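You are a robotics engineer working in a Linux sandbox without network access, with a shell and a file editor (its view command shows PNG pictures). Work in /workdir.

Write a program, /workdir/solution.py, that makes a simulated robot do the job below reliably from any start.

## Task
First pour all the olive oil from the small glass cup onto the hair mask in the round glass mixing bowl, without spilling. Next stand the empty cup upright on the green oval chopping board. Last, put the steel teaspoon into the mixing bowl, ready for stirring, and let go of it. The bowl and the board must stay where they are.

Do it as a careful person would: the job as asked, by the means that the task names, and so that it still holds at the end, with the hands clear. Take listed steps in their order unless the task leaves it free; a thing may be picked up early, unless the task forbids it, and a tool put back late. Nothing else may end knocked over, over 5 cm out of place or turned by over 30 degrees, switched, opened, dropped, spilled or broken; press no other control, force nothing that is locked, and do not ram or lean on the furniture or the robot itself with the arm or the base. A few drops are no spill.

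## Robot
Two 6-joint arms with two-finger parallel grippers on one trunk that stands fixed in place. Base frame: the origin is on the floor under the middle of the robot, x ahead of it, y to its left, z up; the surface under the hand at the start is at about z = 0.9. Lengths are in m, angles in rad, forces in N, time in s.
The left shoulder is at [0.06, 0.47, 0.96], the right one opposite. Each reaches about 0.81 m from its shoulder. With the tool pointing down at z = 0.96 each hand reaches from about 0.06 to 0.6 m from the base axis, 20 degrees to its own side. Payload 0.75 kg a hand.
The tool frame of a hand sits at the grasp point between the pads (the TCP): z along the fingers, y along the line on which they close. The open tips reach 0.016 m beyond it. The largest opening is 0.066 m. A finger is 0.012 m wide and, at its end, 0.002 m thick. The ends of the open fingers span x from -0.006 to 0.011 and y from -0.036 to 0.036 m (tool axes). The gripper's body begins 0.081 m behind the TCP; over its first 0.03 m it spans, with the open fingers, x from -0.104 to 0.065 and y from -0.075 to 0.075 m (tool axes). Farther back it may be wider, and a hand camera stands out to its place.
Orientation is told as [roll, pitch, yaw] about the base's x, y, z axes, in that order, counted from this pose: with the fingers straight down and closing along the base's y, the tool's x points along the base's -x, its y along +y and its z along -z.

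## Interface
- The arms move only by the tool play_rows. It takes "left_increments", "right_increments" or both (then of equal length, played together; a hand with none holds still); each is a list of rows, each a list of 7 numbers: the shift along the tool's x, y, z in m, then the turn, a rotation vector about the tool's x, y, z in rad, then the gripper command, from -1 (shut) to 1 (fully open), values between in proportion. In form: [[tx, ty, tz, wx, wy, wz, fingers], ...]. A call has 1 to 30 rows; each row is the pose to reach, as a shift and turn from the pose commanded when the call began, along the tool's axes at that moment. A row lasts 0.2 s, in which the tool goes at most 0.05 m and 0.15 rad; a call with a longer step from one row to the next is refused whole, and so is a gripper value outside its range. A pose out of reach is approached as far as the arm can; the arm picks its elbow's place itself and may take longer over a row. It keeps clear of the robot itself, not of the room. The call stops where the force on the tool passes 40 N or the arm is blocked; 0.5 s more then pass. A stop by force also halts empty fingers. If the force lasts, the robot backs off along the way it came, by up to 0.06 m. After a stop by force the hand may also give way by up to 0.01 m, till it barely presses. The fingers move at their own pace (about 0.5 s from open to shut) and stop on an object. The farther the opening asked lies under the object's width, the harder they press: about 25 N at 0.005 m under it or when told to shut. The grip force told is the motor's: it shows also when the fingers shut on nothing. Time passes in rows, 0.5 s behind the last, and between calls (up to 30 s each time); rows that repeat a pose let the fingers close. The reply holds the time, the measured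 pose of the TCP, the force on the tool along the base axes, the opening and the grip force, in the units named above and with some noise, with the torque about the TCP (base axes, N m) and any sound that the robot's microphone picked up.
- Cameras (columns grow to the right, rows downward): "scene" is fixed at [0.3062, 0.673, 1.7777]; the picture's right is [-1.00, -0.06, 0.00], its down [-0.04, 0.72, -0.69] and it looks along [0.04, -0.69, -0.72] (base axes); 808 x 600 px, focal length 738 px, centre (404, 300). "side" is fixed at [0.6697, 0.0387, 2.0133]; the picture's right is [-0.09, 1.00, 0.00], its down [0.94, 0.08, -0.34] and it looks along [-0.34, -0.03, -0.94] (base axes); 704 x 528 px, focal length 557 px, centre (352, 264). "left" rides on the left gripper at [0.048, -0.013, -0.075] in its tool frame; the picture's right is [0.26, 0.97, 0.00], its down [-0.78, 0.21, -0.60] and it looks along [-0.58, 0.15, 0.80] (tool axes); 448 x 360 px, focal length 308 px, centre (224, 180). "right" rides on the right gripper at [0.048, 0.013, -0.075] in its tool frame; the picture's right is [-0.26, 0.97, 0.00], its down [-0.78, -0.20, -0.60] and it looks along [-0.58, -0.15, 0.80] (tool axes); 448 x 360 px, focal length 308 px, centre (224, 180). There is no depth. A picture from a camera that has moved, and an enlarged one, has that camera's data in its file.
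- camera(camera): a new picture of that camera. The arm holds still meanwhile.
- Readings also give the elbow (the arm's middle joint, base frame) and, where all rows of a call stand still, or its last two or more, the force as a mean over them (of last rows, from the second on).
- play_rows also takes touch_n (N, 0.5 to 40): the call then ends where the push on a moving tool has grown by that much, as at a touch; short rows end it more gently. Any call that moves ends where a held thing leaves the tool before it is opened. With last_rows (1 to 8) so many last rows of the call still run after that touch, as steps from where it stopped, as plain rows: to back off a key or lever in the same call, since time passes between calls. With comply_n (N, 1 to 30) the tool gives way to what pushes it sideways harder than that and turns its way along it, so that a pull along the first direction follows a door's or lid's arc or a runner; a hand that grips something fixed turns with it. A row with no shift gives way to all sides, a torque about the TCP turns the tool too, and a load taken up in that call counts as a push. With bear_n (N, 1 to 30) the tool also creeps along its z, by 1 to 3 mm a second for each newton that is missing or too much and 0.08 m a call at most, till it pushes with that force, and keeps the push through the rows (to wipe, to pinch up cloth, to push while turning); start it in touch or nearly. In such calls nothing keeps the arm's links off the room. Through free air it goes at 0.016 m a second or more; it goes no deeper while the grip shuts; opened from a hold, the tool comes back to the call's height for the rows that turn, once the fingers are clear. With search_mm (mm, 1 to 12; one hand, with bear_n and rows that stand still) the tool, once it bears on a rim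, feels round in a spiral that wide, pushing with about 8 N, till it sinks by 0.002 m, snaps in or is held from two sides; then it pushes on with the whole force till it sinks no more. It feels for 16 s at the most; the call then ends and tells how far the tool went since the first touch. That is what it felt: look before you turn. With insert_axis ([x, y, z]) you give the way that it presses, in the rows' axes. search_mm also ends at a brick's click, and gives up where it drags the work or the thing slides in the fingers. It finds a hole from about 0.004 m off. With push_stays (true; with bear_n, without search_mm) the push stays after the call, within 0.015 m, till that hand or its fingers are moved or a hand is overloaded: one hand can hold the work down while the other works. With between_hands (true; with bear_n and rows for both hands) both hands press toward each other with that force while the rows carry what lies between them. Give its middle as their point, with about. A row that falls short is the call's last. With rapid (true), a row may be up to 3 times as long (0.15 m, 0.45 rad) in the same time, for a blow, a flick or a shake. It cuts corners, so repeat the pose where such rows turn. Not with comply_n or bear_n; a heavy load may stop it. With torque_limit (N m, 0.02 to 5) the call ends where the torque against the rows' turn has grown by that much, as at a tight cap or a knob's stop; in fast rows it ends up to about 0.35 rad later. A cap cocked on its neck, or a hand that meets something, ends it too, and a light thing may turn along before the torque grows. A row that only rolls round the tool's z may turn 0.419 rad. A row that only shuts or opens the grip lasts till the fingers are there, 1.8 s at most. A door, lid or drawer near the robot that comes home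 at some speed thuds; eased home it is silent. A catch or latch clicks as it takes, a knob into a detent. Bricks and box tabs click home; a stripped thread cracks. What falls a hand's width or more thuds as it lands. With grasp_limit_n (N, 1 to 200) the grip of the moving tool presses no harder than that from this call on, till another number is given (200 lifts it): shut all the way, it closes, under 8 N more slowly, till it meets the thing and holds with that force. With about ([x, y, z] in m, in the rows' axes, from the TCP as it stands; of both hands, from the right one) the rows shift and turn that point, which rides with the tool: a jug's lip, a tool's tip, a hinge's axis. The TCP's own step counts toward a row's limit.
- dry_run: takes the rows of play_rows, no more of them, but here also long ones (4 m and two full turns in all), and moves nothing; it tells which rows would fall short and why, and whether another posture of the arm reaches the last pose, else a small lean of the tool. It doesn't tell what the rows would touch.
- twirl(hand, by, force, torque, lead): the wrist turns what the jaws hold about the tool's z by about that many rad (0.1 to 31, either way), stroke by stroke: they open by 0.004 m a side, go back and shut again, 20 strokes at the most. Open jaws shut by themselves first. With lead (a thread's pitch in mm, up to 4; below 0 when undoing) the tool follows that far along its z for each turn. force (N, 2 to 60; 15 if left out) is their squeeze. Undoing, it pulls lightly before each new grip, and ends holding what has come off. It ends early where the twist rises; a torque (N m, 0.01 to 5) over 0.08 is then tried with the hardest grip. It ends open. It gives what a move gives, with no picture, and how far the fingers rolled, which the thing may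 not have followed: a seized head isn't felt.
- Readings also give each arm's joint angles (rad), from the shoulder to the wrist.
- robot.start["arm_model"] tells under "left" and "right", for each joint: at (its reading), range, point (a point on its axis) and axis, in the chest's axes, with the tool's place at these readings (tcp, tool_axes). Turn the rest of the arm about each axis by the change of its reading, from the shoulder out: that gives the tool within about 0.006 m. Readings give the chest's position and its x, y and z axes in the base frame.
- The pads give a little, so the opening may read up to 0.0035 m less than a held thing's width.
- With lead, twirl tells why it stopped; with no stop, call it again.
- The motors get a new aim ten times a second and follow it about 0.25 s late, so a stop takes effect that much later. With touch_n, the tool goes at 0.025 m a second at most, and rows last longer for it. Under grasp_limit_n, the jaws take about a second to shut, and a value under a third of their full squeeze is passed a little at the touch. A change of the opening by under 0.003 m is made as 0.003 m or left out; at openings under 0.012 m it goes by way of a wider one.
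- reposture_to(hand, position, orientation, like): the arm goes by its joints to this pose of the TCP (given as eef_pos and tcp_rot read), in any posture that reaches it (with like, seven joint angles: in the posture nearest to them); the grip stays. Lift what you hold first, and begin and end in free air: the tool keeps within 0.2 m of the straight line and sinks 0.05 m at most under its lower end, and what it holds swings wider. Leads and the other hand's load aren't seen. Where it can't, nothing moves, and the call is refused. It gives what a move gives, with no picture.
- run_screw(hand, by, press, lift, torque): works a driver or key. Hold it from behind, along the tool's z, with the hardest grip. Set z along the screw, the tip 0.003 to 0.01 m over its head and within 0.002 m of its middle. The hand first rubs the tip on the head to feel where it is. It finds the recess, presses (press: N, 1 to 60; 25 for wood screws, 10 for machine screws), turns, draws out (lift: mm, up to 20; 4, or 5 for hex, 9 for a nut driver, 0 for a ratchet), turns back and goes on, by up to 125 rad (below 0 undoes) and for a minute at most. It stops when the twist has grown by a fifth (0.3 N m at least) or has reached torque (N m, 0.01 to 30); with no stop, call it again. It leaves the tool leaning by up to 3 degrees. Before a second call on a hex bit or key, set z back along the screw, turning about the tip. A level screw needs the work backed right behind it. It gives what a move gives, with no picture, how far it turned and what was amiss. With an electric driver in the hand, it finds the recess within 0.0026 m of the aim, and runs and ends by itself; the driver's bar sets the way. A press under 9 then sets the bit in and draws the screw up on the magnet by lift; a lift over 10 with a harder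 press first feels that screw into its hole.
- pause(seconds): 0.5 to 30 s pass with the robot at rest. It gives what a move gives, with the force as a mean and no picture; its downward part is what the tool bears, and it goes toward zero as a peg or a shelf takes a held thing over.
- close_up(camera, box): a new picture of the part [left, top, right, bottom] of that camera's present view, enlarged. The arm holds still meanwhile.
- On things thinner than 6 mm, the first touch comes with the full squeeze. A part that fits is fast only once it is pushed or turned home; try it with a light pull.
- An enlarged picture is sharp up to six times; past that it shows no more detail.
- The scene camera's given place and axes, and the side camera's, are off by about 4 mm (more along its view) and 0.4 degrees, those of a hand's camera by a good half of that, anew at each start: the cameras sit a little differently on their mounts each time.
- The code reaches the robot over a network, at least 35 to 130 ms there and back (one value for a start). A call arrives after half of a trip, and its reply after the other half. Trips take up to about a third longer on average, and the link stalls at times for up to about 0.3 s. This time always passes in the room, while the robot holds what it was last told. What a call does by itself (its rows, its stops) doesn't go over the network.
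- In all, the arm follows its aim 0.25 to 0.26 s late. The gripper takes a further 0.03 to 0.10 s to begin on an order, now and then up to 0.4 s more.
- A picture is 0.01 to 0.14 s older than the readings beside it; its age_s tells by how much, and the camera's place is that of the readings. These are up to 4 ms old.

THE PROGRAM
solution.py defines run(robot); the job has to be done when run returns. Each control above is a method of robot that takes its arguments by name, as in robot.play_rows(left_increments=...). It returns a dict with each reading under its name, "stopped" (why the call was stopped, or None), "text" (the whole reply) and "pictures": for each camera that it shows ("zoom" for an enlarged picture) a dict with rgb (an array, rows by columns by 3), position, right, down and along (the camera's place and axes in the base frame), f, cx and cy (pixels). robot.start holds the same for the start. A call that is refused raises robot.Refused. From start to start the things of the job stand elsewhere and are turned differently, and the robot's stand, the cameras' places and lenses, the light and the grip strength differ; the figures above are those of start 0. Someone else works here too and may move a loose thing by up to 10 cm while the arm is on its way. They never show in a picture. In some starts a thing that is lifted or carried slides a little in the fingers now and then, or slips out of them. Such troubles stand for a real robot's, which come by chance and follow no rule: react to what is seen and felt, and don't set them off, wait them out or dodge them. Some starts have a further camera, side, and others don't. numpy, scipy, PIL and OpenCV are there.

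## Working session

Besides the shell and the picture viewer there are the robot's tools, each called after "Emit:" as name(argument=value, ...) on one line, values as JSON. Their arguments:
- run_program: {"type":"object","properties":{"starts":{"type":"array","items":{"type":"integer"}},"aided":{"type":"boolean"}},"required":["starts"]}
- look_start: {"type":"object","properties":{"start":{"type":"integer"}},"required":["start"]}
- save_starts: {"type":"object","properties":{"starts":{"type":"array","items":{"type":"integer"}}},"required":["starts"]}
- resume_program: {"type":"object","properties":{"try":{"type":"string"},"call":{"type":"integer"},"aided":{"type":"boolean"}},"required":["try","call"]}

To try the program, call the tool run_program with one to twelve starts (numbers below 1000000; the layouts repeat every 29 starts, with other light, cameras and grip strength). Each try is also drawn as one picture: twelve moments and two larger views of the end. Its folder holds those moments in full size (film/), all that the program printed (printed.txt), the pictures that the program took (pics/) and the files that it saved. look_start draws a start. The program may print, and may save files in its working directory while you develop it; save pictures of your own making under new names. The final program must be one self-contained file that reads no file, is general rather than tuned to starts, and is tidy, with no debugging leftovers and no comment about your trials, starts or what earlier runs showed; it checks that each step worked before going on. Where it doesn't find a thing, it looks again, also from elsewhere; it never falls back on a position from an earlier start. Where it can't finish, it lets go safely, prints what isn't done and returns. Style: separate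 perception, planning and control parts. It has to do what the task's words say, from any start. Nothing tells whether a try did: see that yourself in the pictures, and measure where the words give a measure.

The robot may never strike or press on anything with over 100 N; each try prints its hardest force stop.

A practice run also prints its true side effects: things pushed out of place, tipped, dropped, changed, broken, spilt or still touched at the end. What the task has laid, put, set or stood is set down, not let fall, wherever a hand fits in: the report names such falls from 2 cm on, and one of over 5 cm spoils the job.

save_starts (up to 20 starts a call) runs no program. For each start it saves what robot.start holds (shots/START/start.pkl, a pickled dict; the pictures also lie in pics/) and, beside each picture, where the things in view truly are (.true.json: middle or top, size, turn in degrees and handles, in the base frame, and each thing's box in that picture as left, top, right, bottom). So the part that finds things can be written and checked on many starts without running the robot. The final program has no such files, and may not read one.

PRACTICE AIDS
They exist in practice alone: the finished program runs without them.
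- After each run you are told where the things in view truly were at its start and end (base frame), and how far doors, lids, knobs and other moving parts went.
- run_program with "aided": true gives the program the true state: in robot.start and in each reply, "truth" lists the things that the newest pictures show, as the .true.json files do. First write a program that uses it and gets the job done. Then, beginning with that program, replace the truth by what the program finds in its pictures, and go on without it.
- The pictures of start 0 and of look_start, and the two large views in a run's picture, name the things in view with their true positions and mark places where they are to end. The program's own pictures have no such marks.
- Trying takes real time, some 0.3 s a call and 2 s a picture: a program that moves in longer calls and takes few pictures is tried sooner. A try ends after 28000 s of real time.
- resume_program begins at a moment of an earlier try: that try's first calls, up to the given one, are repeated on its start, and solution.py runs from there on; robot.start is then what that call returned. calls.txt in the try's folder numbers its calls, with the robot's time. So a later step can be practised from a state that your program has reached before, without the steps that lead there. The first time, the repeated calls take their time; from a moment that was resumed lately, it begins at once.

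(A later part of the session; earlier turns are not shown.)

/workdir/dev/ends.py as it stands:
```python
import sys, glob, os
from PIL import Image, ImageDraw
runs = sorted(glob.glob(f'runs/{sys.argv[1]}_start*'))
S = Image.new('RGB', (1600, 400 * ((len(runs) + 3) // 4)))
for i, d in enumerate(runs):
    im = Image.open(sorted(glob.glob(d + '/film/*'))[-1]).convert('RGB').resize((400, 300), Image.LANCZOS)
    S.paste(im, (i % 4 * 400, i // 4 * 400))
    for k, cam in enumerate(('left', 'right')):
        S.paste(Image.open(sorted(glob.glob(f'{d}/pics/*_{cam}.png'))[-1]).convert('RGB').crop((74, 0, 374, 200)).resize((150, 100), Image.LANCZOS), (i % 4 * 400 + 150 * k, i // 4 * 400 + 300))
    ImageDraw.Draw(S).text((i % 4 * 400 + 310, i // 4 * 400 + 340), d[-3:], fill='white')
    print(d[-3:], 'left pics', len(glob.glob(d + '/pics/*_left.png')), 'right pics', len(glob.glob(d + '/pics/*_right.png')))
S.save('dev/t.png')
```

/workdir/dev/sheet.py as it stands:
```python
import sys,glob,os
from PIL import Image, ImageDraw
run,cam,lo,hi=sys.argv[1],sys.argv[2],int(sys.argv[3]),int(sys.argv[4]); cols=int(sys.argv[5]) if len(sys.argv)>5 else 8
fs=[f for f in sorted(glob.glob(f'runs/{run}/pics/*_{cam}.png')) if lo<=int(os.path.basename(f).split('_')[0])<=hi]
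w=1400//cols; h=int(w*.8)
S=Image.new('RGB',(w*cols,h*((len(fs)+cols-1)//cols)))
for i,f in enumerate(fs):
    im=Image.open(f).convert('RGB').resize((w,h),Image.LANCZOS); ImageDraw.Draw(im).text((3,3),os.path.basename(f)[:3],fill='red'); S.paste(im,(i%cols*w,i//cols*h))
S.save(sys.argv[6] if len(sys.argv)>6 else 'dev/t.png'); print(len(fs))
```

View /workdir/dev/t.png

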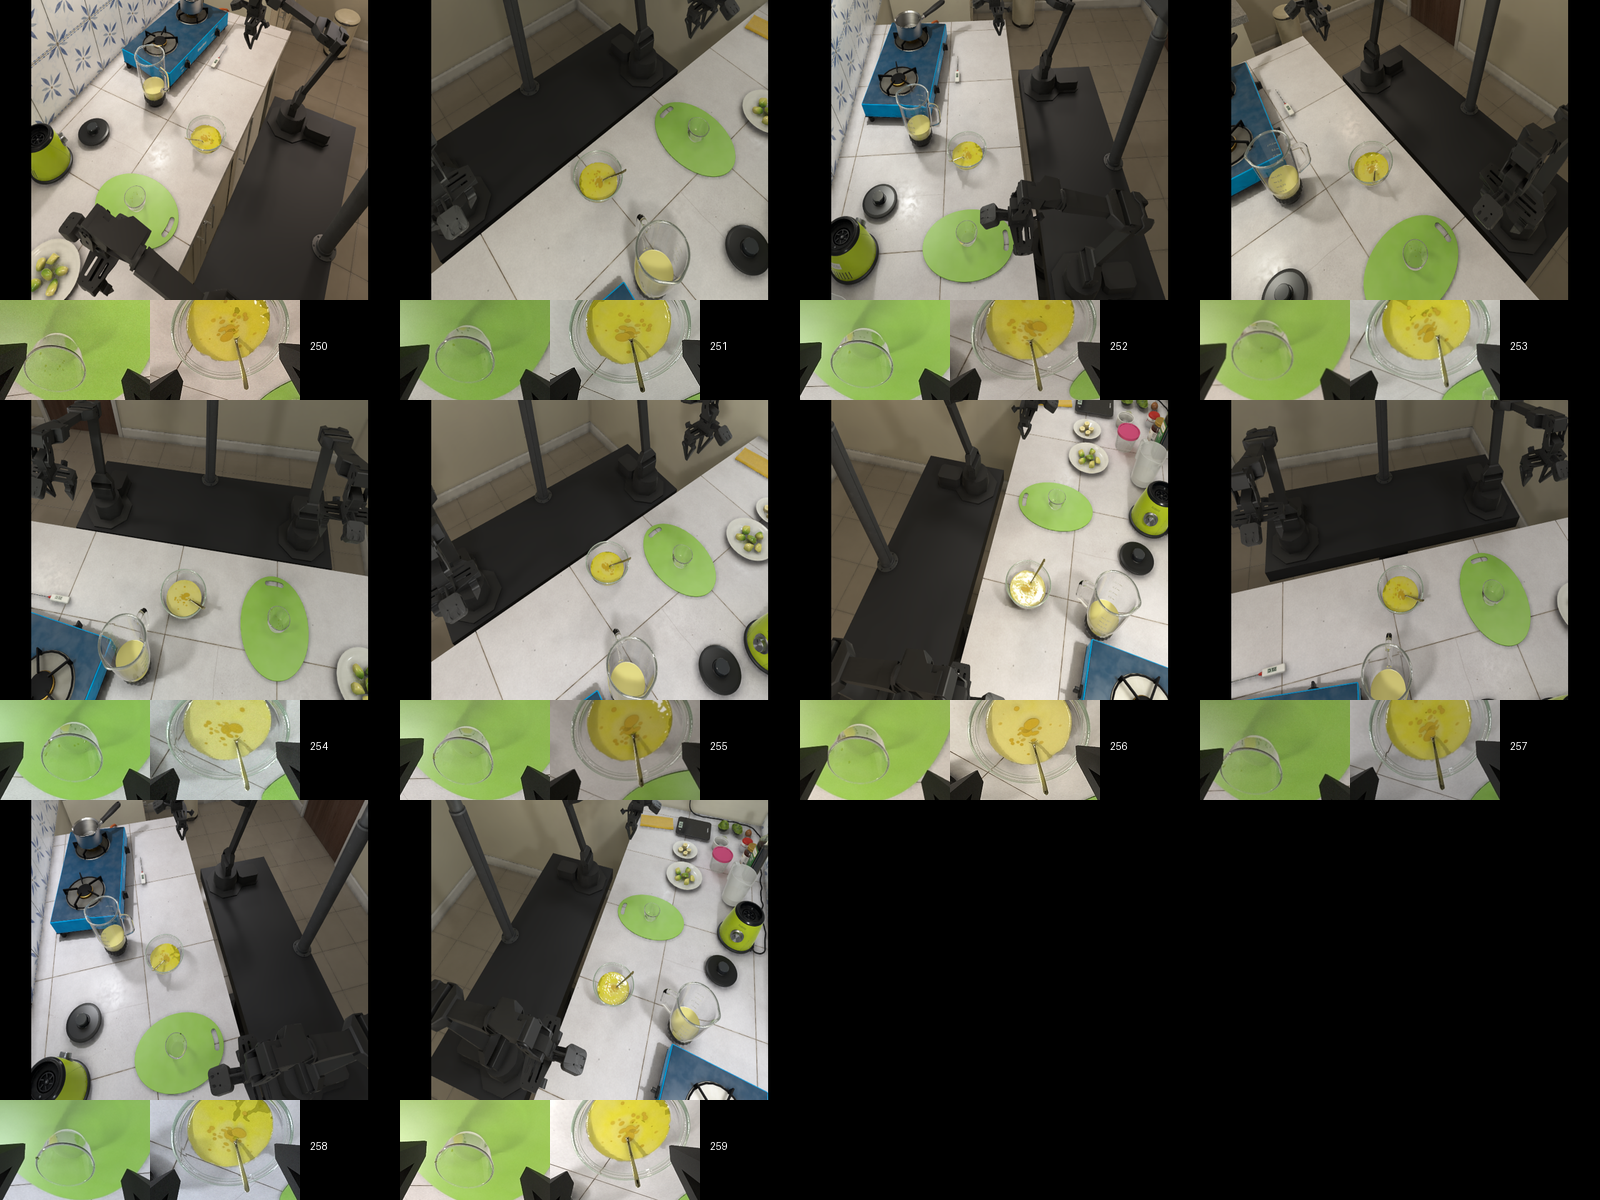

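```bash
cd /workdir && python dev/sheet.py 040_start251 right 0 999 10 dev/a.png && python dev/sheet.py 040_start257 right 0 999 10 dev/b.png && python - <<'E'
from PIL import Image
a,b=Image.open('dev/a.png'),Image.open('dev/b.png')
S=Image.new('RGB',(1400,a.height+b.height+10)); S.paste(a,(0,0)); S.paste(b,(0,a.height+10)); S.save('dev/t.png')
E
cmp solution.py dev/final_040.py && echo same
```

```text
16
19
same
```

View /workdir/dev/t.png

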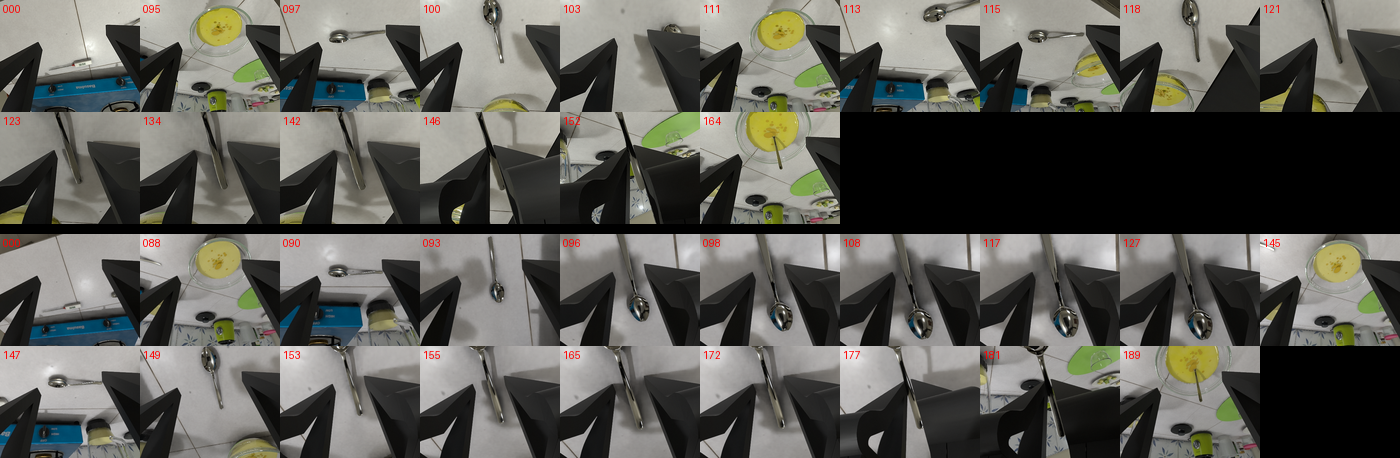

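Emit:
run_program(starts=[260,261,262,263,264,265,266,267,268,269], aided=false)

```text
start 260: the program ran to its end; ended at 170 s after 103 calls; force stops 0; side effects: none; picture: runs/046_start260/film.png
truly, at the start (base frame, m): small glass cup middle [0.525, 0.165, 0.925], turned -105.0 degrees; glass mixing bowl middle [0.47, 0.0, 0.936], turned -90.0 degrees; green chopping board top [0.485, 0.34, 0.905], turned 0.0 degrees; teaspoon middle [0.359, -0.174, 0.907], turned -98.0 degrees; oval chopping board middle [0.47, 0.338, 0.902], turned 0.0 degrees; probe thermometer middle [0.525, -0.54, 0.907], turned -90.0 degrees; outer ring knob middle [0.591, -0.642, 0.958], turned to 0.0 degrees (shut 0.0, open 150.0); piece of avocado middle [0.571, 0.616, 0.917], turned -150.0 degrees; inner ring knob middle [0.621, -0.344, 0.958], turned to 0.0 degrees (shut 0.0, open 150.0); piece of avocado middle [0.565, 0.663, 0.915], turned -70.0 degrees; piece of avocado middle [0.622, 0.605, 0.917], turned 60.0 degrees; side plate middle [0.6, 0.64, 0.91], turned -90.0 degrees; piece of avocado middle [0.605, 0.645, 0.917], turned -15.0 degrees
truly, at the end (base frame, m): small glass cup middle [0.481, 0.338, 0.93], turned -65.0 degrees; glass mixing bowl middle [0.47, 0.0, 0.936], turned -90.0 degrees; green chopping board top [0.485, 0.34, 0.905], turned 0.0 degrees; teaspoon middle [0.484, 0.038, 0.948], turned -134.0 degrees; probe thermometer middle [0.525, -0.54, 0.907], turned -90.0 degrees; oval chopping board middle [0.47, 0.338, 0.902], turned 0.0 degrees; outer ring knob middle [0.591, -0.642, 0.958], turned to 0.0 degrees (shut 0.0, open 150.0); piece of avocado middle [0.571, 0.616, 0.917], turned -150.0 degrees; inner ring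 knob middle [0.621, -0.344, 0.958], turned to 0.0 degrees (shut 0.0, open 150.0); piece of avocado middle [0.565, 0.663, 0.915], turned -70.0 degrees; piece of avocado middle [0.622, 0.605, 0.917], turned 60.0 degrees; side plate middle [0.6, 0.64, 0.91], turned -90.0 degrees
truly, parts that move: outer ring knob turns from 0 (shut) to 150 (open) degrees: 0 at the start, 0 to 0 on the way, 0 at the end; inner ring knob turns from 0 (shut) to 150 (open) degrees: 0 at the start, 0 to 0 on the way, 0 at the end; blender speed dial turns from 0 (shut) to 100 (open) degrees: 0 at the start, 0 to 0 on the way, 0 at the end; blender drive coupling turns from 0 (shut) to 360 (open) degrees: -0 at the start, -0 to -0 on the way, -0 at the end; right cupboard door turns from 0 (shut) to 108 (open) degrees: 0 at the start, 0 to 0 on the way, 0 at the end
Done: the oil is poured, the cup stands on the board, the teaspoon is in the bowl.

start 261: the program ran to its end; ended at 185 s after 112 calls; force stops 0; side effects: none; picture: runs/046_start261/film.png
truly, at the start (base frame, m): small glass cup middle [0.392, 0.056, 0.925], turned -1.0 degrees; glass mixing bowl middle [0.424, -0.084, 0.936], turned 3.0 degrees; green chopping board top [0.485, 0.24, 0.905], turned 0.0 degrees; teaspoon middle [0.443, -0.383, 0.907], turned -7.0 degrees; piece of avocado middle [0.571, 0.516, 0.917], turned -150.0 degrees; piece of avocado middle [0.565, 0.562, 0.915], turned -70.0 degrees; oval chopping board middle [0.47, 0.238, 0.902], turned 0.0 degrees; piece of avocado middle [0.605, 0.545, 0.917], turned -15.0 degrees; side plate middle [0.6, 0.54, 0.91], turned -90.0 degrees; piece of avocado middle [0.622, 0.505, 0.917], turned 60.0 degrees; piece of avocado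 middle [0.614, 0.583, 0.919], turned 140.0 degrees; piece of avocado middle [0.646, 0.535, 0.917], turned -80.0 degrees; blender jug middle [0.661, -0.217, 1.011], turned -15.0 degrees; slice of banana middle [0.585, 0.713, 0.915], turned -11.0 degrees
truly, at the end (base frame, m): small glass cup middle [0.495, 0.244, 0.93], turned 35.0 degrees; glass mixing bowl middle [0.424, -0.084, 0.936], turned 3.0 degrees; green chopping board top [0.485, 0.24, 0.905], turned 0.0 degrees; teaspoon middle [0.444, -0.041, 0.95], turned -128.0 degrees; probe thermometer middle [0.525, -0.64, 0.907], turned -90.0 degrees; piece of avocado middle [0.571, 0.516, 0.917], turned -150.0 degrees; piece of avocado middle [0.565, 0.562, 0.915], turned -70.0 degrees; inner ring knob middle [0.621, -0.444, 0.958], turned to 0.0 degrees (shut 0.0, open 150.0); oval chopping board middle [0.47, 0.238, 0.902], turned 0.0 degrees; piece of avocado middle [0.605, 0.545, 0.917], turned -15.0 degrees; side plate middle [0.6, 0.54, 0.91], turned -90.0 degrees; piece of avocado middle [0.622, 0.505, 0.917], turned 60.0 degrees; piece of avocado middle [0.614, 0.583, 0.919], turned 140.0 degrees; piece of avocado middle [0.646, 0.535, 0.917], turned -80.0 degrees; outer ring knob middle [0.591, -0.742, 0.958], turned to 0.0 degrees (shut 0.0, open 150.0)
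truly, parts that move: inner ring knob turns from 0 (shut) to 150 (open) degrees: 0 at the start, 0 to 0 on the way, 0 at the end; outer ring knob turns from 0 (shut) to 150 (open) degrees: 0 at the start, 0 to 0 on the way, 0 at the end; blender speed dial turns from 0 (shut) to 100 (open) degrees: 0 at the start, 0 to 0 on the way, 0 at the end; blender drive coupling turns from 0 (shut) to 360 (open) degrees: -0 at the start, -0 to -0 on the way, -0 at the end
Done: the oil is poured, the cup stands on the board, the teaspoon is in the bowl.

start 262: the program ran to its end; ended at 178 s after 114 calls; force stops 0; side effects: none; picture: runs/046_start262/film.png
truly, at the start (base frame, m): small glass cup middle [0.532, 0.1, 0.925], turned -113.0 degrees; glass mixing bowl middle [0.47, -0.05, 0.936], turned -90.0 degrees; green chopping board top [0.485, 0.29, 0.905], turned 0.0 degrees; teaspoon middle [0.325, -0.262, 0.907], turned 172.0 degrees; probe thermometer middle [0.525, -0.59, 0.907], turned -90.0 degrees; oval chopping board middle [0.47, 0.288, 0.902], turned 0.0 degrees; piece of avocado middle [0.571, 0.566, 0.917], turned -150.0 degrees; inner ring knob middle [0.621, -0.394, 0.958], turned to 0.0 degrees (shut 0.0, open 150.0); piece of avocado middle [0.565, 0.613, 0.915], turned -70.0 degrees; side plate middle [0.6, 0.59, 0.91], turned -90.0 degrees; piece of avocado middle [0.605, 0.595, 0.917], turned -15.0 degrees; piece of avocado middle [0.622, 0.555, 0.917], turned 60.0 degrees; outer ring knob middle [0.591, -0.692, 0.958], turned to 0.0 degrees (shut 0.0, open 150.0); piece of avocado middle [0.614, 0.633, 0.919], turned 140.0 degrees; piece of avocado middle [0.646, 0.585, 0.917], turned -80.0 degrees
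truly, at the end (base frame, m): small glass cup middle [0.46, 0.281, 0.93], turned -123.0 degrees; glass mixing bowl middle [0.47, -0.05, 0.936], turned -90.0 degrees; green chopping board top [0.485, 0.29, 0.905], turned 0.0 degrees; teaspoon middle [0.49, -0.017, 0.947], turned -142.0 degrees; probe thermometer middle [0.525, -0.59, 0.907], turned -90.0 degrees; oval chopping board middle [0.47, 0.288, 0.902], turned 0.0 degrees; piece of avocado middle [0.571, 0.566, 0.917], turned -150.0 degrees; inner ring knob middle [0.621, -0.394, 0.958], turned to 0.0 degrees (shut 0.0, open 150.0); side plate middle [0.6, 0.59, 0.91], turned -90.0 degrees; outer ring knob middle [0.591, -0.692, 0.958], turned to 0.0 degrees (shut 0.0, open 150.0)
truly, parts that move: inner ring knob turns from 0 (shut) to 150 (open) degrees: 0 at the start, 0 to 0 on the way, 0 at the end; outer ring knob turns from 0 (shut) to 150 (open) degrees: 0 at the start, 0 to 0 on the way, 0 at the end; blender speed dial turns from 0 (shut) to 100 (open) degrees: 0 at the start, 0 to 0 on the way, 0 at the end; blender drive coupling turns from 0 (shut) to 360 (open) degrees: -0 at the start, -0 to -0 on the way, -0 at the end; right cupboard door turns from 0 (shut) to 108 (open) degrees: 0 at the start, 0 to 0 on the way, 0 at the end
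Done: the oil is poured, the cup stands on the board, the teaspoon is in the bowl.

start 263: the program ran to its end; ended at 216 s after 133 calls; force stops 0; side effects: none; picture: runs/046_start263/film.png
truly, at the start (base frame, m): small glass cup middle [0.479, 0.155, 0.925], turned -63.0 degrees; glass mixing bowl middle [0.407, -0.024, 0.936], turned 85.0 degrees; green chopping board top [0.485, 0.34, 0.905], turned 0.0 degrees; teaspoon middle [0.326, -0.212, 0.907], turned 145.0 degrees; oval chopping board middle [0.47, 0.338, 0.902], turned 0.0 degrees; probe thermometer middle [0.525, -0.54, 0.907], turned -90.0 degrees; outer ring knob middle [0.591, -0.642, 0.958], turned to 0.0 degrees (shut 0.0, open 150.0); piece of avocado middle [0.571, 0.616, 0.917], turned -150.0 degrees; inner ring knob middle [0.621, -0.344, 0.958], turned to 0.0 degrees (shut 0.0, open 150.0); piece of avocado middle [0.565, 0.663, 0.915], turned -70.0 degrees; piece of avocado middle [0.622, 0.605, 0.917], turned 60.0 degrees; side plate middle [0.6, 0.64, 0.91], turned -90.0 degrees; piece of avocado middle [0.605, 0.645, 0.917], turned -15.0 degrees
truly, at the end (base frame, m): small glass cup middle [0.478, 0.352, 0.93], turned -66.0 degrees; glass mixing bowl middle [0.407, -0.024, 0.936], turned 85.0 degrees; green chopping board top [0.485, 0.34, 0.905], turned 0.0 degrees; teaspoon middle [0.427, 0.007, 0.947], turned -133.0 degrees; probe thermometer middle [0.525, -0.54, 0.907], turned -90.0 degrees; oval chopping board middle [0.47, 0.338, 0.902], turned 0.0 degrees; outer ring knob middle [0.591, -0.642, 0.958], turned to 0.0 degrees (shut 0.0, open 150.0); inner ring knob middle [0.621, -0.344, 0.958], turned to 0.0 degrees (shut 0.0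, open 150.0); side plate middle [0.6, 0.64, 0.91], turned -90.0 degrees
truly, parts that move: outer ring knob turns from 0 (shut) to 150 (open) degrees: 0 at the start, 0 to 0 on the way, 0 at the end; inner ring knob turns from 0 (shut) to 150 (open) degrees: 0 at the start, 0 to 0 on the way, 0 at the end; blender speed dial turns from 0 (shut) to 100 (open) degrees: 0 at the start, 0 to 0 on the way, 0 at the end
Done: the oil is poured, the cup stands on the board, the teaspoon is in the bowl.

start 264: the program ran to its end; ended at 182 s after 118 calls; force stops 0; side effects: none; picture: runs/046_start264/film.png
truly, at the start (base frame, m): small glass cup middle [0.477, 0.103, 0.925], turned -108.0 degrees; glass mixing bowl middle [0.47, -0.05, 0.936], turned -90.0 degrees; green chopping board top [0.485, 0.29, 0.905], turned 0.0 degrees; teaspoon middle [0.482, -0.218, 0.907], turned -73.0 degrees; probe thermometer middle [0.525, -0.59, 0.907], turned -90.0 degrees; oval chopping board middle [0.47, 0.288, 0.902], turned 0.0 degrees; piece of avocado middle [0.571, 0.566, 0.917], turned -150.0 degrees; piece of avocado middle [0.565, 0.613, 0.915], turned -70.0 degrees; inner ring knob middle [0.621, -0.394, 0.958], turned to 0.0 degrees (shut 0.0, open 150.0); side plate middle [0.6, 0.59, 0.91], turned -90.0 degrees; piece of avocado middle [0.605, 0.595, 0.917], turned -15.0 degrees; piece of avocado middle [0.622, 0.555, 0.917], turned 60.0 degrees; outer ring knob middle [0.591, -0.692, 0.958], turned to 0.0 degrees (shut 0.0, open 150.0); piece of avocado middle [0.614, 0.633, 0.919], turned 140.0 degrees; piece of avocado middle [0.646, 0.585, 0.917], turned -80.0 degrees
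truly, at the end (base frame, m): small glass cup middle [0.474, 0.292, 0.93], turned -100.0 degrees; glass mixing bowl middle [0.47, -0.05, 0.936], turned -90.0 degrees; green chopping board top [0.485, 0.29, 0.905], turned 0.0 degrees; teaspoon middle [0.495, -0.019, 0.947], turned -136.0 degrees; probe thermometer middle [0.525, -0.59, 0.907], turned -90.0 degrees; oval chopping board middle [0.47, 0.288, 0.902], turned 0.0 degrees; piece of avocado middle [0.571, 0.566, 0.917], turned -150.0 degrees; inner ring knob middle [0.621, -0.394, 0.958], turned to 0.0 degrees (shut 0.0, open 150.0); piece of avocado middle [0.565, 0.613, 0.915], turned -70.0 degrees; side plate middle [0.6, 0.59, 0.91], turned -90.0 degrees; piece of avocado middle [0.605, 0.595, 0.917], turned -15.0 degrees; piece of avocado middle [0.622, 0.555, 0.917], turned 60.0 degrees; outer ring knob middle [0.591, -0.692, 0.958], turned to 0.0 degrees (shut 0.0, open 150.0); piece of avocado middle [0.614, 0.633, 0.919], turned 140.0 degrees; piece of avocado middle [0.646, 0.585, 0.917], turned -80.0 degrees
truly, parts that move: inner ring knob turns from 0 (shut) to 150 (open) degrees: 0 at the start, 0 to 0 on the way, 0 at the end; outer ring knob turns from 0 (shut) to 150 (open) degrees: 0 at the start, 0 to 0 on the way, 0 at the end; blender speed dial turns from 0 (shut) to 100 (open) degrees: 0 at the start, 0 to 0 on the way, 0 at the end
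Done: the oil is poured, the cup stands on the board, the teaspoon is in the bowl.

start 265: the program ran to its end; ended at 184 s after 109 calls; force stops 0; side effects: none; picture: runs/046_start265/film.png
truly, at the start (base frame, m): small glass cup middle [0.45, 0.145, 0.925], turned -4.0 degrees; glass mixing bowl middle [0.47, 0.0, 0.936], turned -90.0 degrees; green chopping board top [0.485, 0.34, 0.905], turned 0.0 degrees; teaspoon middle [0.43, -0.282, 0.907], turned 15.0 degrees; oval chopping board middle [0.47, 0.338, 0.902], turned 0.0 degrees; probe thermometer middle [0.525, -0.54, 0.907], turned -90.0 degrees; piece of avocado middle [0.571, 0.616, 0.917], turned -150.0 degrees; outer ring knob middle [0.591, -0.642, 0.958], turned to 0.0 degrees (shut 0.0, open 150.0); inner ring knob middle [0.621, -0.344, 0.958], turned to 0.0 degrees (shut 0.0, open 150.0); piece of avocado middle [0.565, 0.663, 0.915], turned -70.0 degrees; piece of avocado middle [0.622, 0.605, 0.917], turned 60.0 degrees; side plate middle [0.6, 0.64, 0.91], turned -90.0 degrees; piece of avocado middle [0.605, 0.645, 0.917], turned -15.0 degrees
truly, at the end (base frame, m): small glass cup middle [0.465, 0.328, 0.93], turned 5.0 degrees; glass mixing bowl middle [0.47, 0.0, 0.936], turned -90.0 degrees; green chopping board top [0.485, 0.34, 0.905], turned 0.0 degrees; teaspoon middle [0.494, 0.035, 0.948], turned -134.0 degrees; probe thermometer middle [0.525, -0.54, 0.907], turned -90.0 degrees; oval chopping board middle [0.47, 0.338, 0.902], turned 0.0 degrees; outer ring knob middle [0.591, -0.642, 0.958], turned to 0.0 degrees (shut 0.0, open 150.0); piece of avocado middle [0.571, 0.616, 0.917], turned -150.0 degrees; inner ring knob middle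 [0.621, -0.344, 0.958], turned to 0.0 degrees (shut 0.0, open 150.0); piece of avocado middle [0.565, 0.663, 0.915], turned -70.0 degrees; piece of avocado middle [0.622, 0.605, 0.917], turned 60.0 degrees; side plate middle [0.6, 0.64, 0.91], turned -90.0 degrees; piece of avocado middle [0.605, 0.645, 0.917], turned -15.0 degrees
truly, parts that move: outer ring knob turns from 0 (shut) to 150 (open) degrees: 0 at the start, 0 to 0 on the way, 0 at the end; inner ring knob turns from 0 (shut) to 150 (open) degrees: 0 at the start, 0 to 0 on the way, 0 at the end; blender speed dial turns from 0 (shut) to 100 (open) degrees: 0 at the start, 0 to 0 on the way, 0 at the end
Done: the oil is poured, the cup stands on the board, the teaspoon is in the bowl.

start 266: the program ran to its end; ended at 177 s after 116 calls; force stops 0; side effects: none; picture: runs/046_start266/film.png
truly, at the start (base frame, m): small glass cup middle [0.43, 0.095, 0.925], turned 104.0 degrees; glass mixing bowl middle [0.446, -0.093, 0.936], turned 86.0 degrees; green chopping board top [0.485, 0.29, 0.905], turned 0.0 degrees; teaspoon middle [0.393, -0.262, 0.907], turned -144.0 degrees; probe thermometer middle [0.525, -0.59, 0.907], turned -90.0 degrees; oval chopping board middle [0.47, 0.288, 0.902], turned 0.0 degrees; piece of avocado middle [0.571, 0.566, 0.917], turned -150.0 degrees; inner ring knob middle [0.621, -0.394, 0.958], turned to 0.0 degrees (shut 0.0, open 150.0); piece of avocado middle [0.565, 0.613, 0.915], turned -70.0 degrees; side plate middle [0.6, 0.59, 0.91], turned -90.0 degrees; piece of avocado middle [0.605, 0.595, 0.917], turned -15.0 degrees; piece of avocado middle [0.622, 0.555, 0.917], turned 60.0 degrees; outer ring knob middle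 [0.591, -0.692, 0.958], turned to 0.0 degrees (shut 0.0, open 150.0); piece of avocado middle [0.614, 0.633, 0.919], turned 140.0 degrees; piece of avocado middle [0.646, 0.585, 0.917], turned -80.0 degrees
truly, at the end (base frame, m): small glass cup middle [0.458, 0.282, 0.93], turned 127.0 degrees; glass mixing bowl middle [0.446, -0.093, 0.936], turned 86.0 degrees; green chopping board top [0.485, 0.29, 0.905], turned 0.0 degrees; teaspoon middle [0.464, -0.058, 0.947], turned -142.0 degrees; probe thermometer middle [0.525, -0.59, 0.907], turned -90.0 degrees; oval chopping board middle [0.47, 0.288, 0.902], turned 0.0 degrees; piece of avocado middle [0.571, 0.566, 0.917], turned -150.0 degrees; inner ring knob middle [0.621, -0.394, 0.958], turned to 0.0 degrees (shut 0.0, open 150.0); piece of avocado middle [0.565, 0.613, 0.915], turned -70.0 degrees; side plate middle [0.6, 0.59, 0.91], turned -90.0 degrees; piece of avocado middle [0.605, 0.595, 0.917], turned -15.0 degrees; piece of avocado middle [0.622, 0.555, 0.917], turned 60.0 degrees; outer ring knob middle [0.591, -0.692, 0.958], turned to 0.0 degrees (shut 0.0, open 150.0); piece of avocado middle [0.614, 0.633, 0.919], turned 140.0 degrees; piece of avocado middle [0.646, 0.585, 0.917], turned -80.0 degrees
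truly, parts that move: inner ring knob turns from 0 (shut) to 150 (open) degrees: 0 at the start, 0 to 0 on the way, 0 at the end; outer ring knob turns from 0 (shut) to 150 (open) degrees: 0 at the start, 0 to 0 on the way, 0 at the end; blender speed dial turns from 0 (shut) to 100 (open) degrees: 0 at the start, 0 to 0 on the way, 0 at the end
Done: the oil is poured, the cup stands on the board, the teaspoon is in the bowl.

start 267: the program ran to its end; ended at 203 s after 129 calls; force stops 0; side effects: none; picture: runs/046_start267/film.png
truly, at the start (base frame, m): small glass cup middle [0.46, 0.139, 0.925], turned 87.0 degrees; glass mixing bowl middle [0.47, 0.0, 0.936], turned -90.0 degrees; green chopping board top [0.485, 0.34, 0.905], turned 0.0 degrees; teaspoon middle [0.308, -0.113, 0.907], turned -120.0 degrees; oval chopping board middle [0.47, 0.338, 0.902], turned 0.0 degrees; probe thermometer middle [0.525, -0.54, 0.907], turned -90.0 degrees; piece of avocado middle [0.571, 0.616, 0.917], turned -150.0 degrees; outer ring knob middle [0.591, -0.642, 0.958], turned to 0.0 degrees (shut 0.0, open 150.0); inner ring knob middle [0.621, -0.344, 0.958], turned to 0.0 degrees (shut 0.0, open 150.0); piece of avocado middle [0.565, 0.663, 0.915], turned -70.0 degrees; piece of avocado middle [0.622, 0.605, 0.917], turned 60.0 degrees; side plate middle [0.6, 0.64, 0.91], turned -90.0 degrees; piece of avocado middle [0.605, 0.645, 0.917], turned -15.0 degrees
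truly, at the end (base frame, m): small glass cup middle [0.474, 0.332, 0.93], turned 92.0 degrees; glass mixing bowl middle [0.47, 0.0, 0.936], turned -90.0 degrees; green chopping board top [0.485, 0.34, 0.905], turned 0.0 degrees; teaspoon middle [0.492, 0.026, 0.946], turned -135.0 degrees; probe thermometer middle [0.525, -0.54, 0.907], turned -90.0 degrees; oval chopping board middle [0.47, 0.338, 0.902], turned 0.0 degrees; outer ring knob middle [0.591, -0.642, 0.958], turned to 0.0 degrees (shut 0.0, open 150.0); piece of avocado middle [0.571, 0.616, 0.917], turned -150.0 degrees; inner ring knob middle [0.621, -0.344, 0.958], turned to 0.0 degrees (shut 0.0, open 150.0); piece of avocado middle [0.622, 0.605, 0.917], turned 60.0 degrees; side plate middle [0.6, 0.64, 0.91], turned -90.0 degrees
truly, parts that move: outer ring knob turns from 0 (shut) to 150 (open) degrees: 0 at the start, 0 to 0 on the way, 0 at the end; inner ring knob turns from 0 (shut) to 150 (open) degrees: 0 at the start, 0 to 0 on the way, 0 at the end; right cupboard door turns from 0 (shut) to 108 (open) degrees: 0 at the start, 0 to 0 on the way, 0 at the end; blender speed dial turns from 0 (shut) to 100 (open) degrees: 0 at the start, 0 to 0 on the way, 0 at the end
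Done: the oil is poured, the cup stands on the board, the teaspoon is in the bowl.

start 268: the program ran to its end; ended at 188 s after 120 calls; force stops 0; side effects: none; picture: runs/046_start268/film.png
truly, at the start (base frame, m): small glass cup middle [0.438, 0.147, 0.925], turned -92.0 degrees; glass mixing bowl middle [0.47, 0.0, 0.936], turned -90.0 degrees; green chopping board top [0.485, 0.34, 0.905], turned 0.0 degrees; teaspoon middle [0.39, -0.15, 0.907], turned -21.0 degrees; probe thermometer middle [0.525, -0.54, 0.907], turned -90.0 degrees; oval chopping board middle [0.47, 0.338, 0.902], turned 0.0 degrees; outer ring knob middle [0.591, -0.642, 0.958], turned to 0.0 degrees (shut 0.0, open 150.0); inner ring knob middle [0.621, -0.344, 0.958], turned to 0.0 degrees (shut 0.0, open 150.0)
truly, at the end (base frame, m): small glass cup middle [0.463, 0.349, 0.93], turned -58.0 degrees; glass mixing bowl middle [0.47, 0.0, 0.936], turned -90.0 degrees; green chopping board top [0.485, 0.34, 0.905], turned 0.0 degrees; teaspoon middle [0.481, 0.028, 0.945], turned -123.0 degrees; probe thermometer middle [0.525, -0.54, 0.907], turned -90.0 degrees; oval chopping board middle [0.47, 0.338, 0.902], turned 0.0 degrees; outer ring knob middle [0.591, -0.642, 0.958], turned to 0.0 degrees (shut 0.0, open 150.0); piece of avocado middle [0.571, 0.616, 0.917], turned -150.0 degrees; inner ring knob middle [0.621, -0.344, 0.958], turned to 0.0 degrees (shut 0.0, open 150.0); piece of avocado middle [0.565, 0.663, 0.915], turned -70.0 degrees; piece of avocado middle [0.622, 0.605, 0.917], turned 60.0 degrees; side plate middle [0.6, 0.64, 0.91], turned -90.0 degrees; piece of avocado middle [0.605, 0.645, 0.917], turned -15.0 degrees
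truly, parts that move: outer ring knob turns from 0 (shut) to 150 (open) degrees: 0 at the start, 0 to 0 on the way, 0 at the end; inner ring knob turns from 0 (shut) to 150 (open) degrees: 0 at the start, 0 to 0 on the way, 0 at the end; blender speed dial turns from 0 (shut) to 100 (open) degrees: 0 at the start, 0 to 0 on the way, 0 at the end
Done: the oil is poured, the cup stands on the board, the teaspoon is in the bowl.

start 269: the program ran to its end; ended at 177 s after 109 calls; force stops 0; side effects: none; picture: runs/046_start269/film.png
truly, at the start (base frame, m): small glass cup middle [0.515, 0.102, 0.925], turned 10.0 degrees; glass mixing bowl middle [0.52, -0.05, 0.936], turned -90.0 degrees; green chopping board top [0.535, 0.29, 0.905], turned 0.0 degrees; teaspoon middle [0.431, -0.293, 0.907], turned -129.0 degrees; probe thermometer middle [0.575, -0.59, 0.907], turned -90.0 degrees; oval chopping board middle [0.52, 0.288, 0.902], turned 0.0 degrees; piece of avocado middle [0.621, 0.566, 0.917], turned -150.0 degrees; piece of avocado middle [0.615, 0.613, 0.915], turned -70.0 degrees; inner ring knob middle [0.671, -0.394, 0.958], turned to 0.0 degrees (shut 0.0, open 150.0); side plate middle [0.65, 0.59, 0.91], turned -90.0 degrees; piece of avocado middle [0.655, 0.595, 0.917], turned -15.0 degrees
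truly, at the end (base frame, m): small glass cup middle [0.531, 0.293, 0.93], turned 15.0 degrees; glass mixing bowl middle [0.52, -0.05, 0.936], turned -90.0 degrees; green chopping board top [0.535, 0.29, 0.905], turned 0.0 degrees; teaspoon middle [0.562, -0.019, 0.951], turned -138.0 degrees; probe thermometer middle [0.575, -0.59, 0.907], turned -90.0 degrees; oval chopping board middle [0.52, 0.288, 0.902], turned 0.0 degrees; inner ring knob middle [0.671, -0.394, 0.958], turned to 0.0 degrees (shut 0.0, open 150.0)
truly, parts that move: inner ring knob turns from 0 (shut) to 150 (open) degrees: 0 at the start, 0 to 0 on the way, 0 at the end; blender speed dial turns from 0 (shut) to 100 (open) degrees: 0 at the start, 0 to 0 on the way, 0 at the end; blender drive coupling turns from 0 (shut) to 360 (open) degrees: -0 at the start, -0 to -0 on the way, -0 at the end; outer ring knob turns from 0 (shut) to 150 (open) degrees: 0 at the start, 0 to 0 on the way, 0 at the end
Done: the oil is poured, the cup stands on the board, the teaspoon is in the bowl.
```

```bash
cd /workdir && python dev/ends.py 046 && cp dev/t.png dev/ends046.png && python dev/sheet.py 046_start263 right 0 999 10 dev/a.png && python dev/sheet.py 046_start267 right 0 999 10 dev/b.png && python - <<'E'
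from PIL import Image
a,b=Image.open('dev/a.png'),Image.open('dev/b.png')
S=Image.new('RGB',(1400,a.height+b.height+10)); S.paste(a,(0,0)); S.paste(b,(0,a.height+10)); S.save('dev/t.png')
E
cmp solution.py dev/final_040.py && cmp solution.py runs/046_start269/solution.py && echo same
```

```text
260 left pics 10 right pics 10
261 left pics 10 right pics 10
262 left pics 10 right pics 10
263 left pics 10 right pics 15
264 left pics 10 right pics 11
265 left pics 10 right pics 10
266 left pics 10 right pics 10
267 left pics 10 right pics 15
268 left pics 10 right pics 11
269 left pics 10 right pics 10
15
15
same
```

View /workdir/dev/ends046.png

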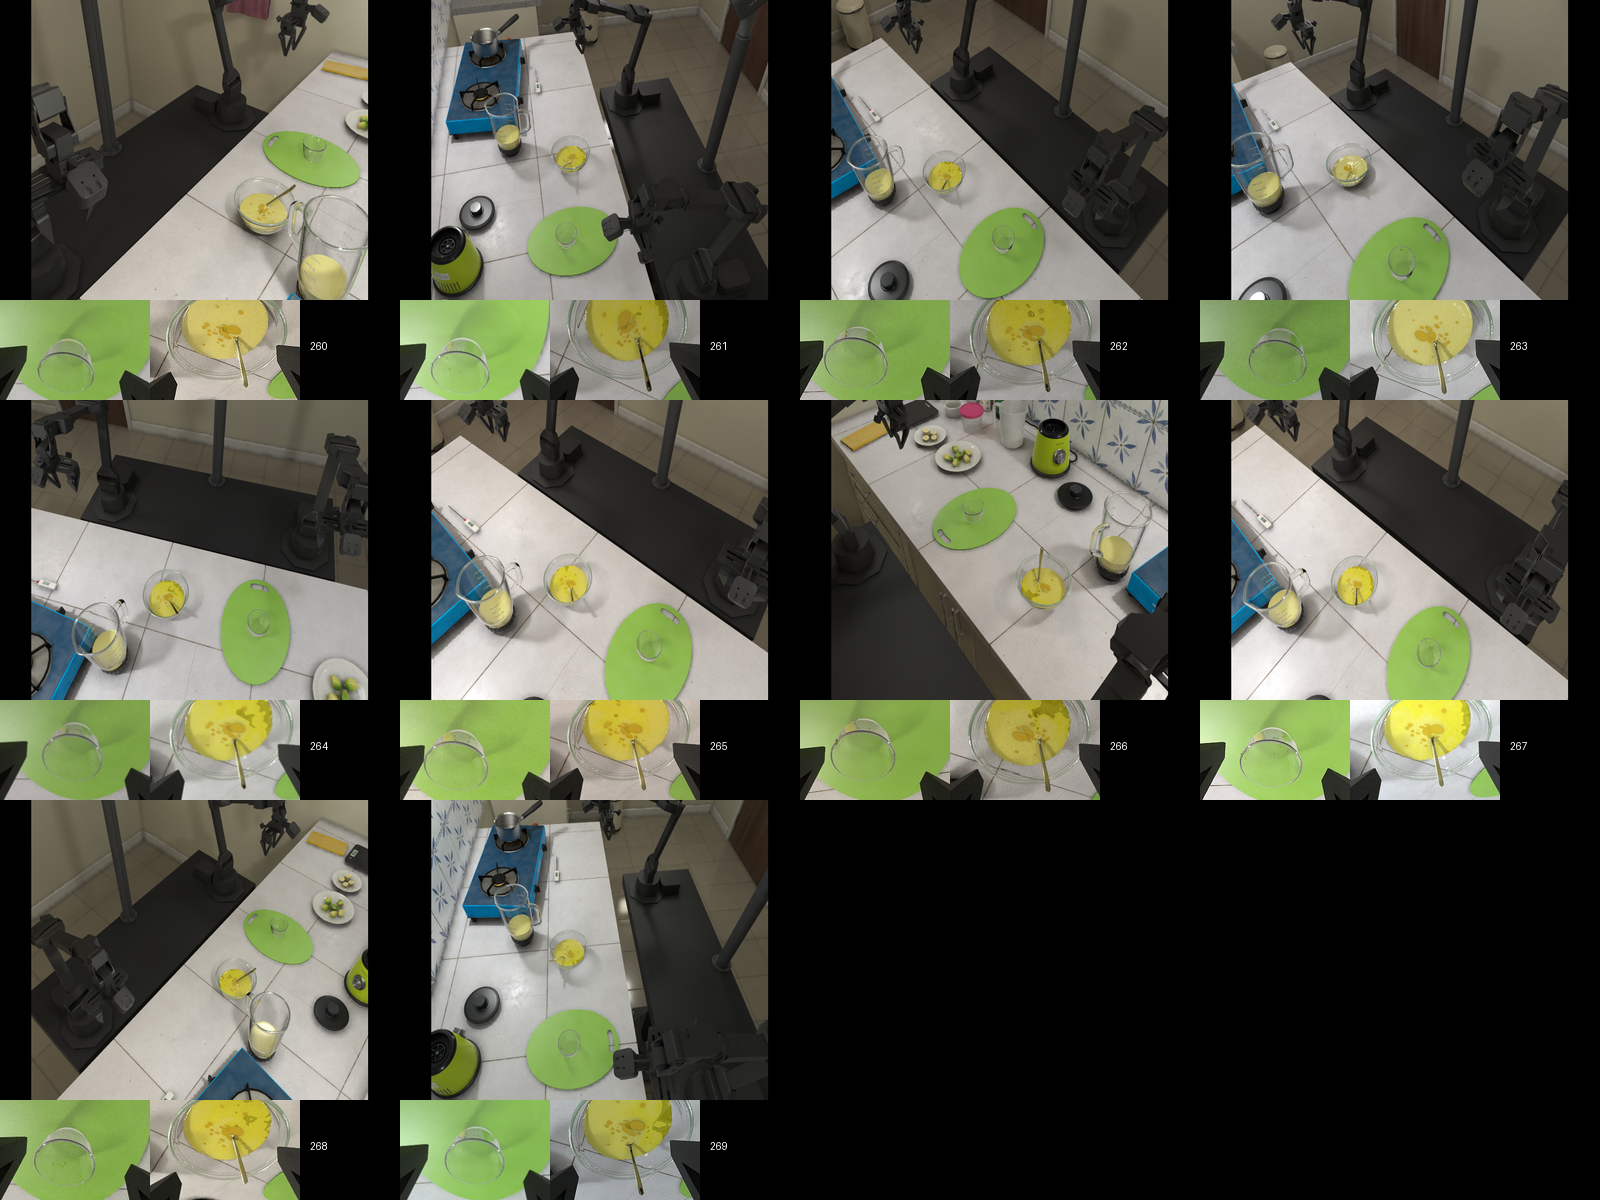

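View /workdir/dev/t.png

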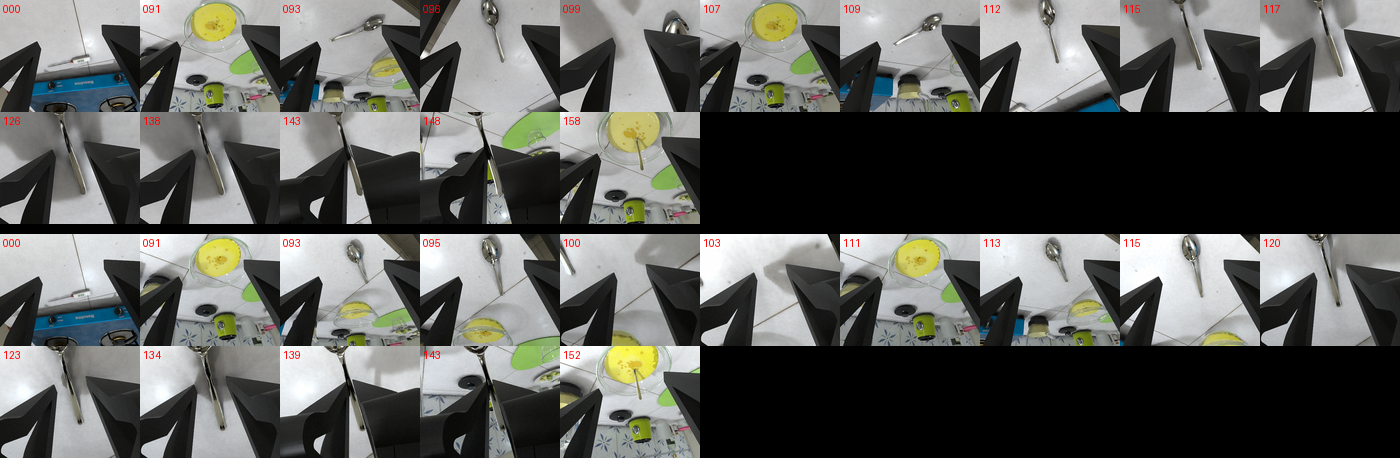

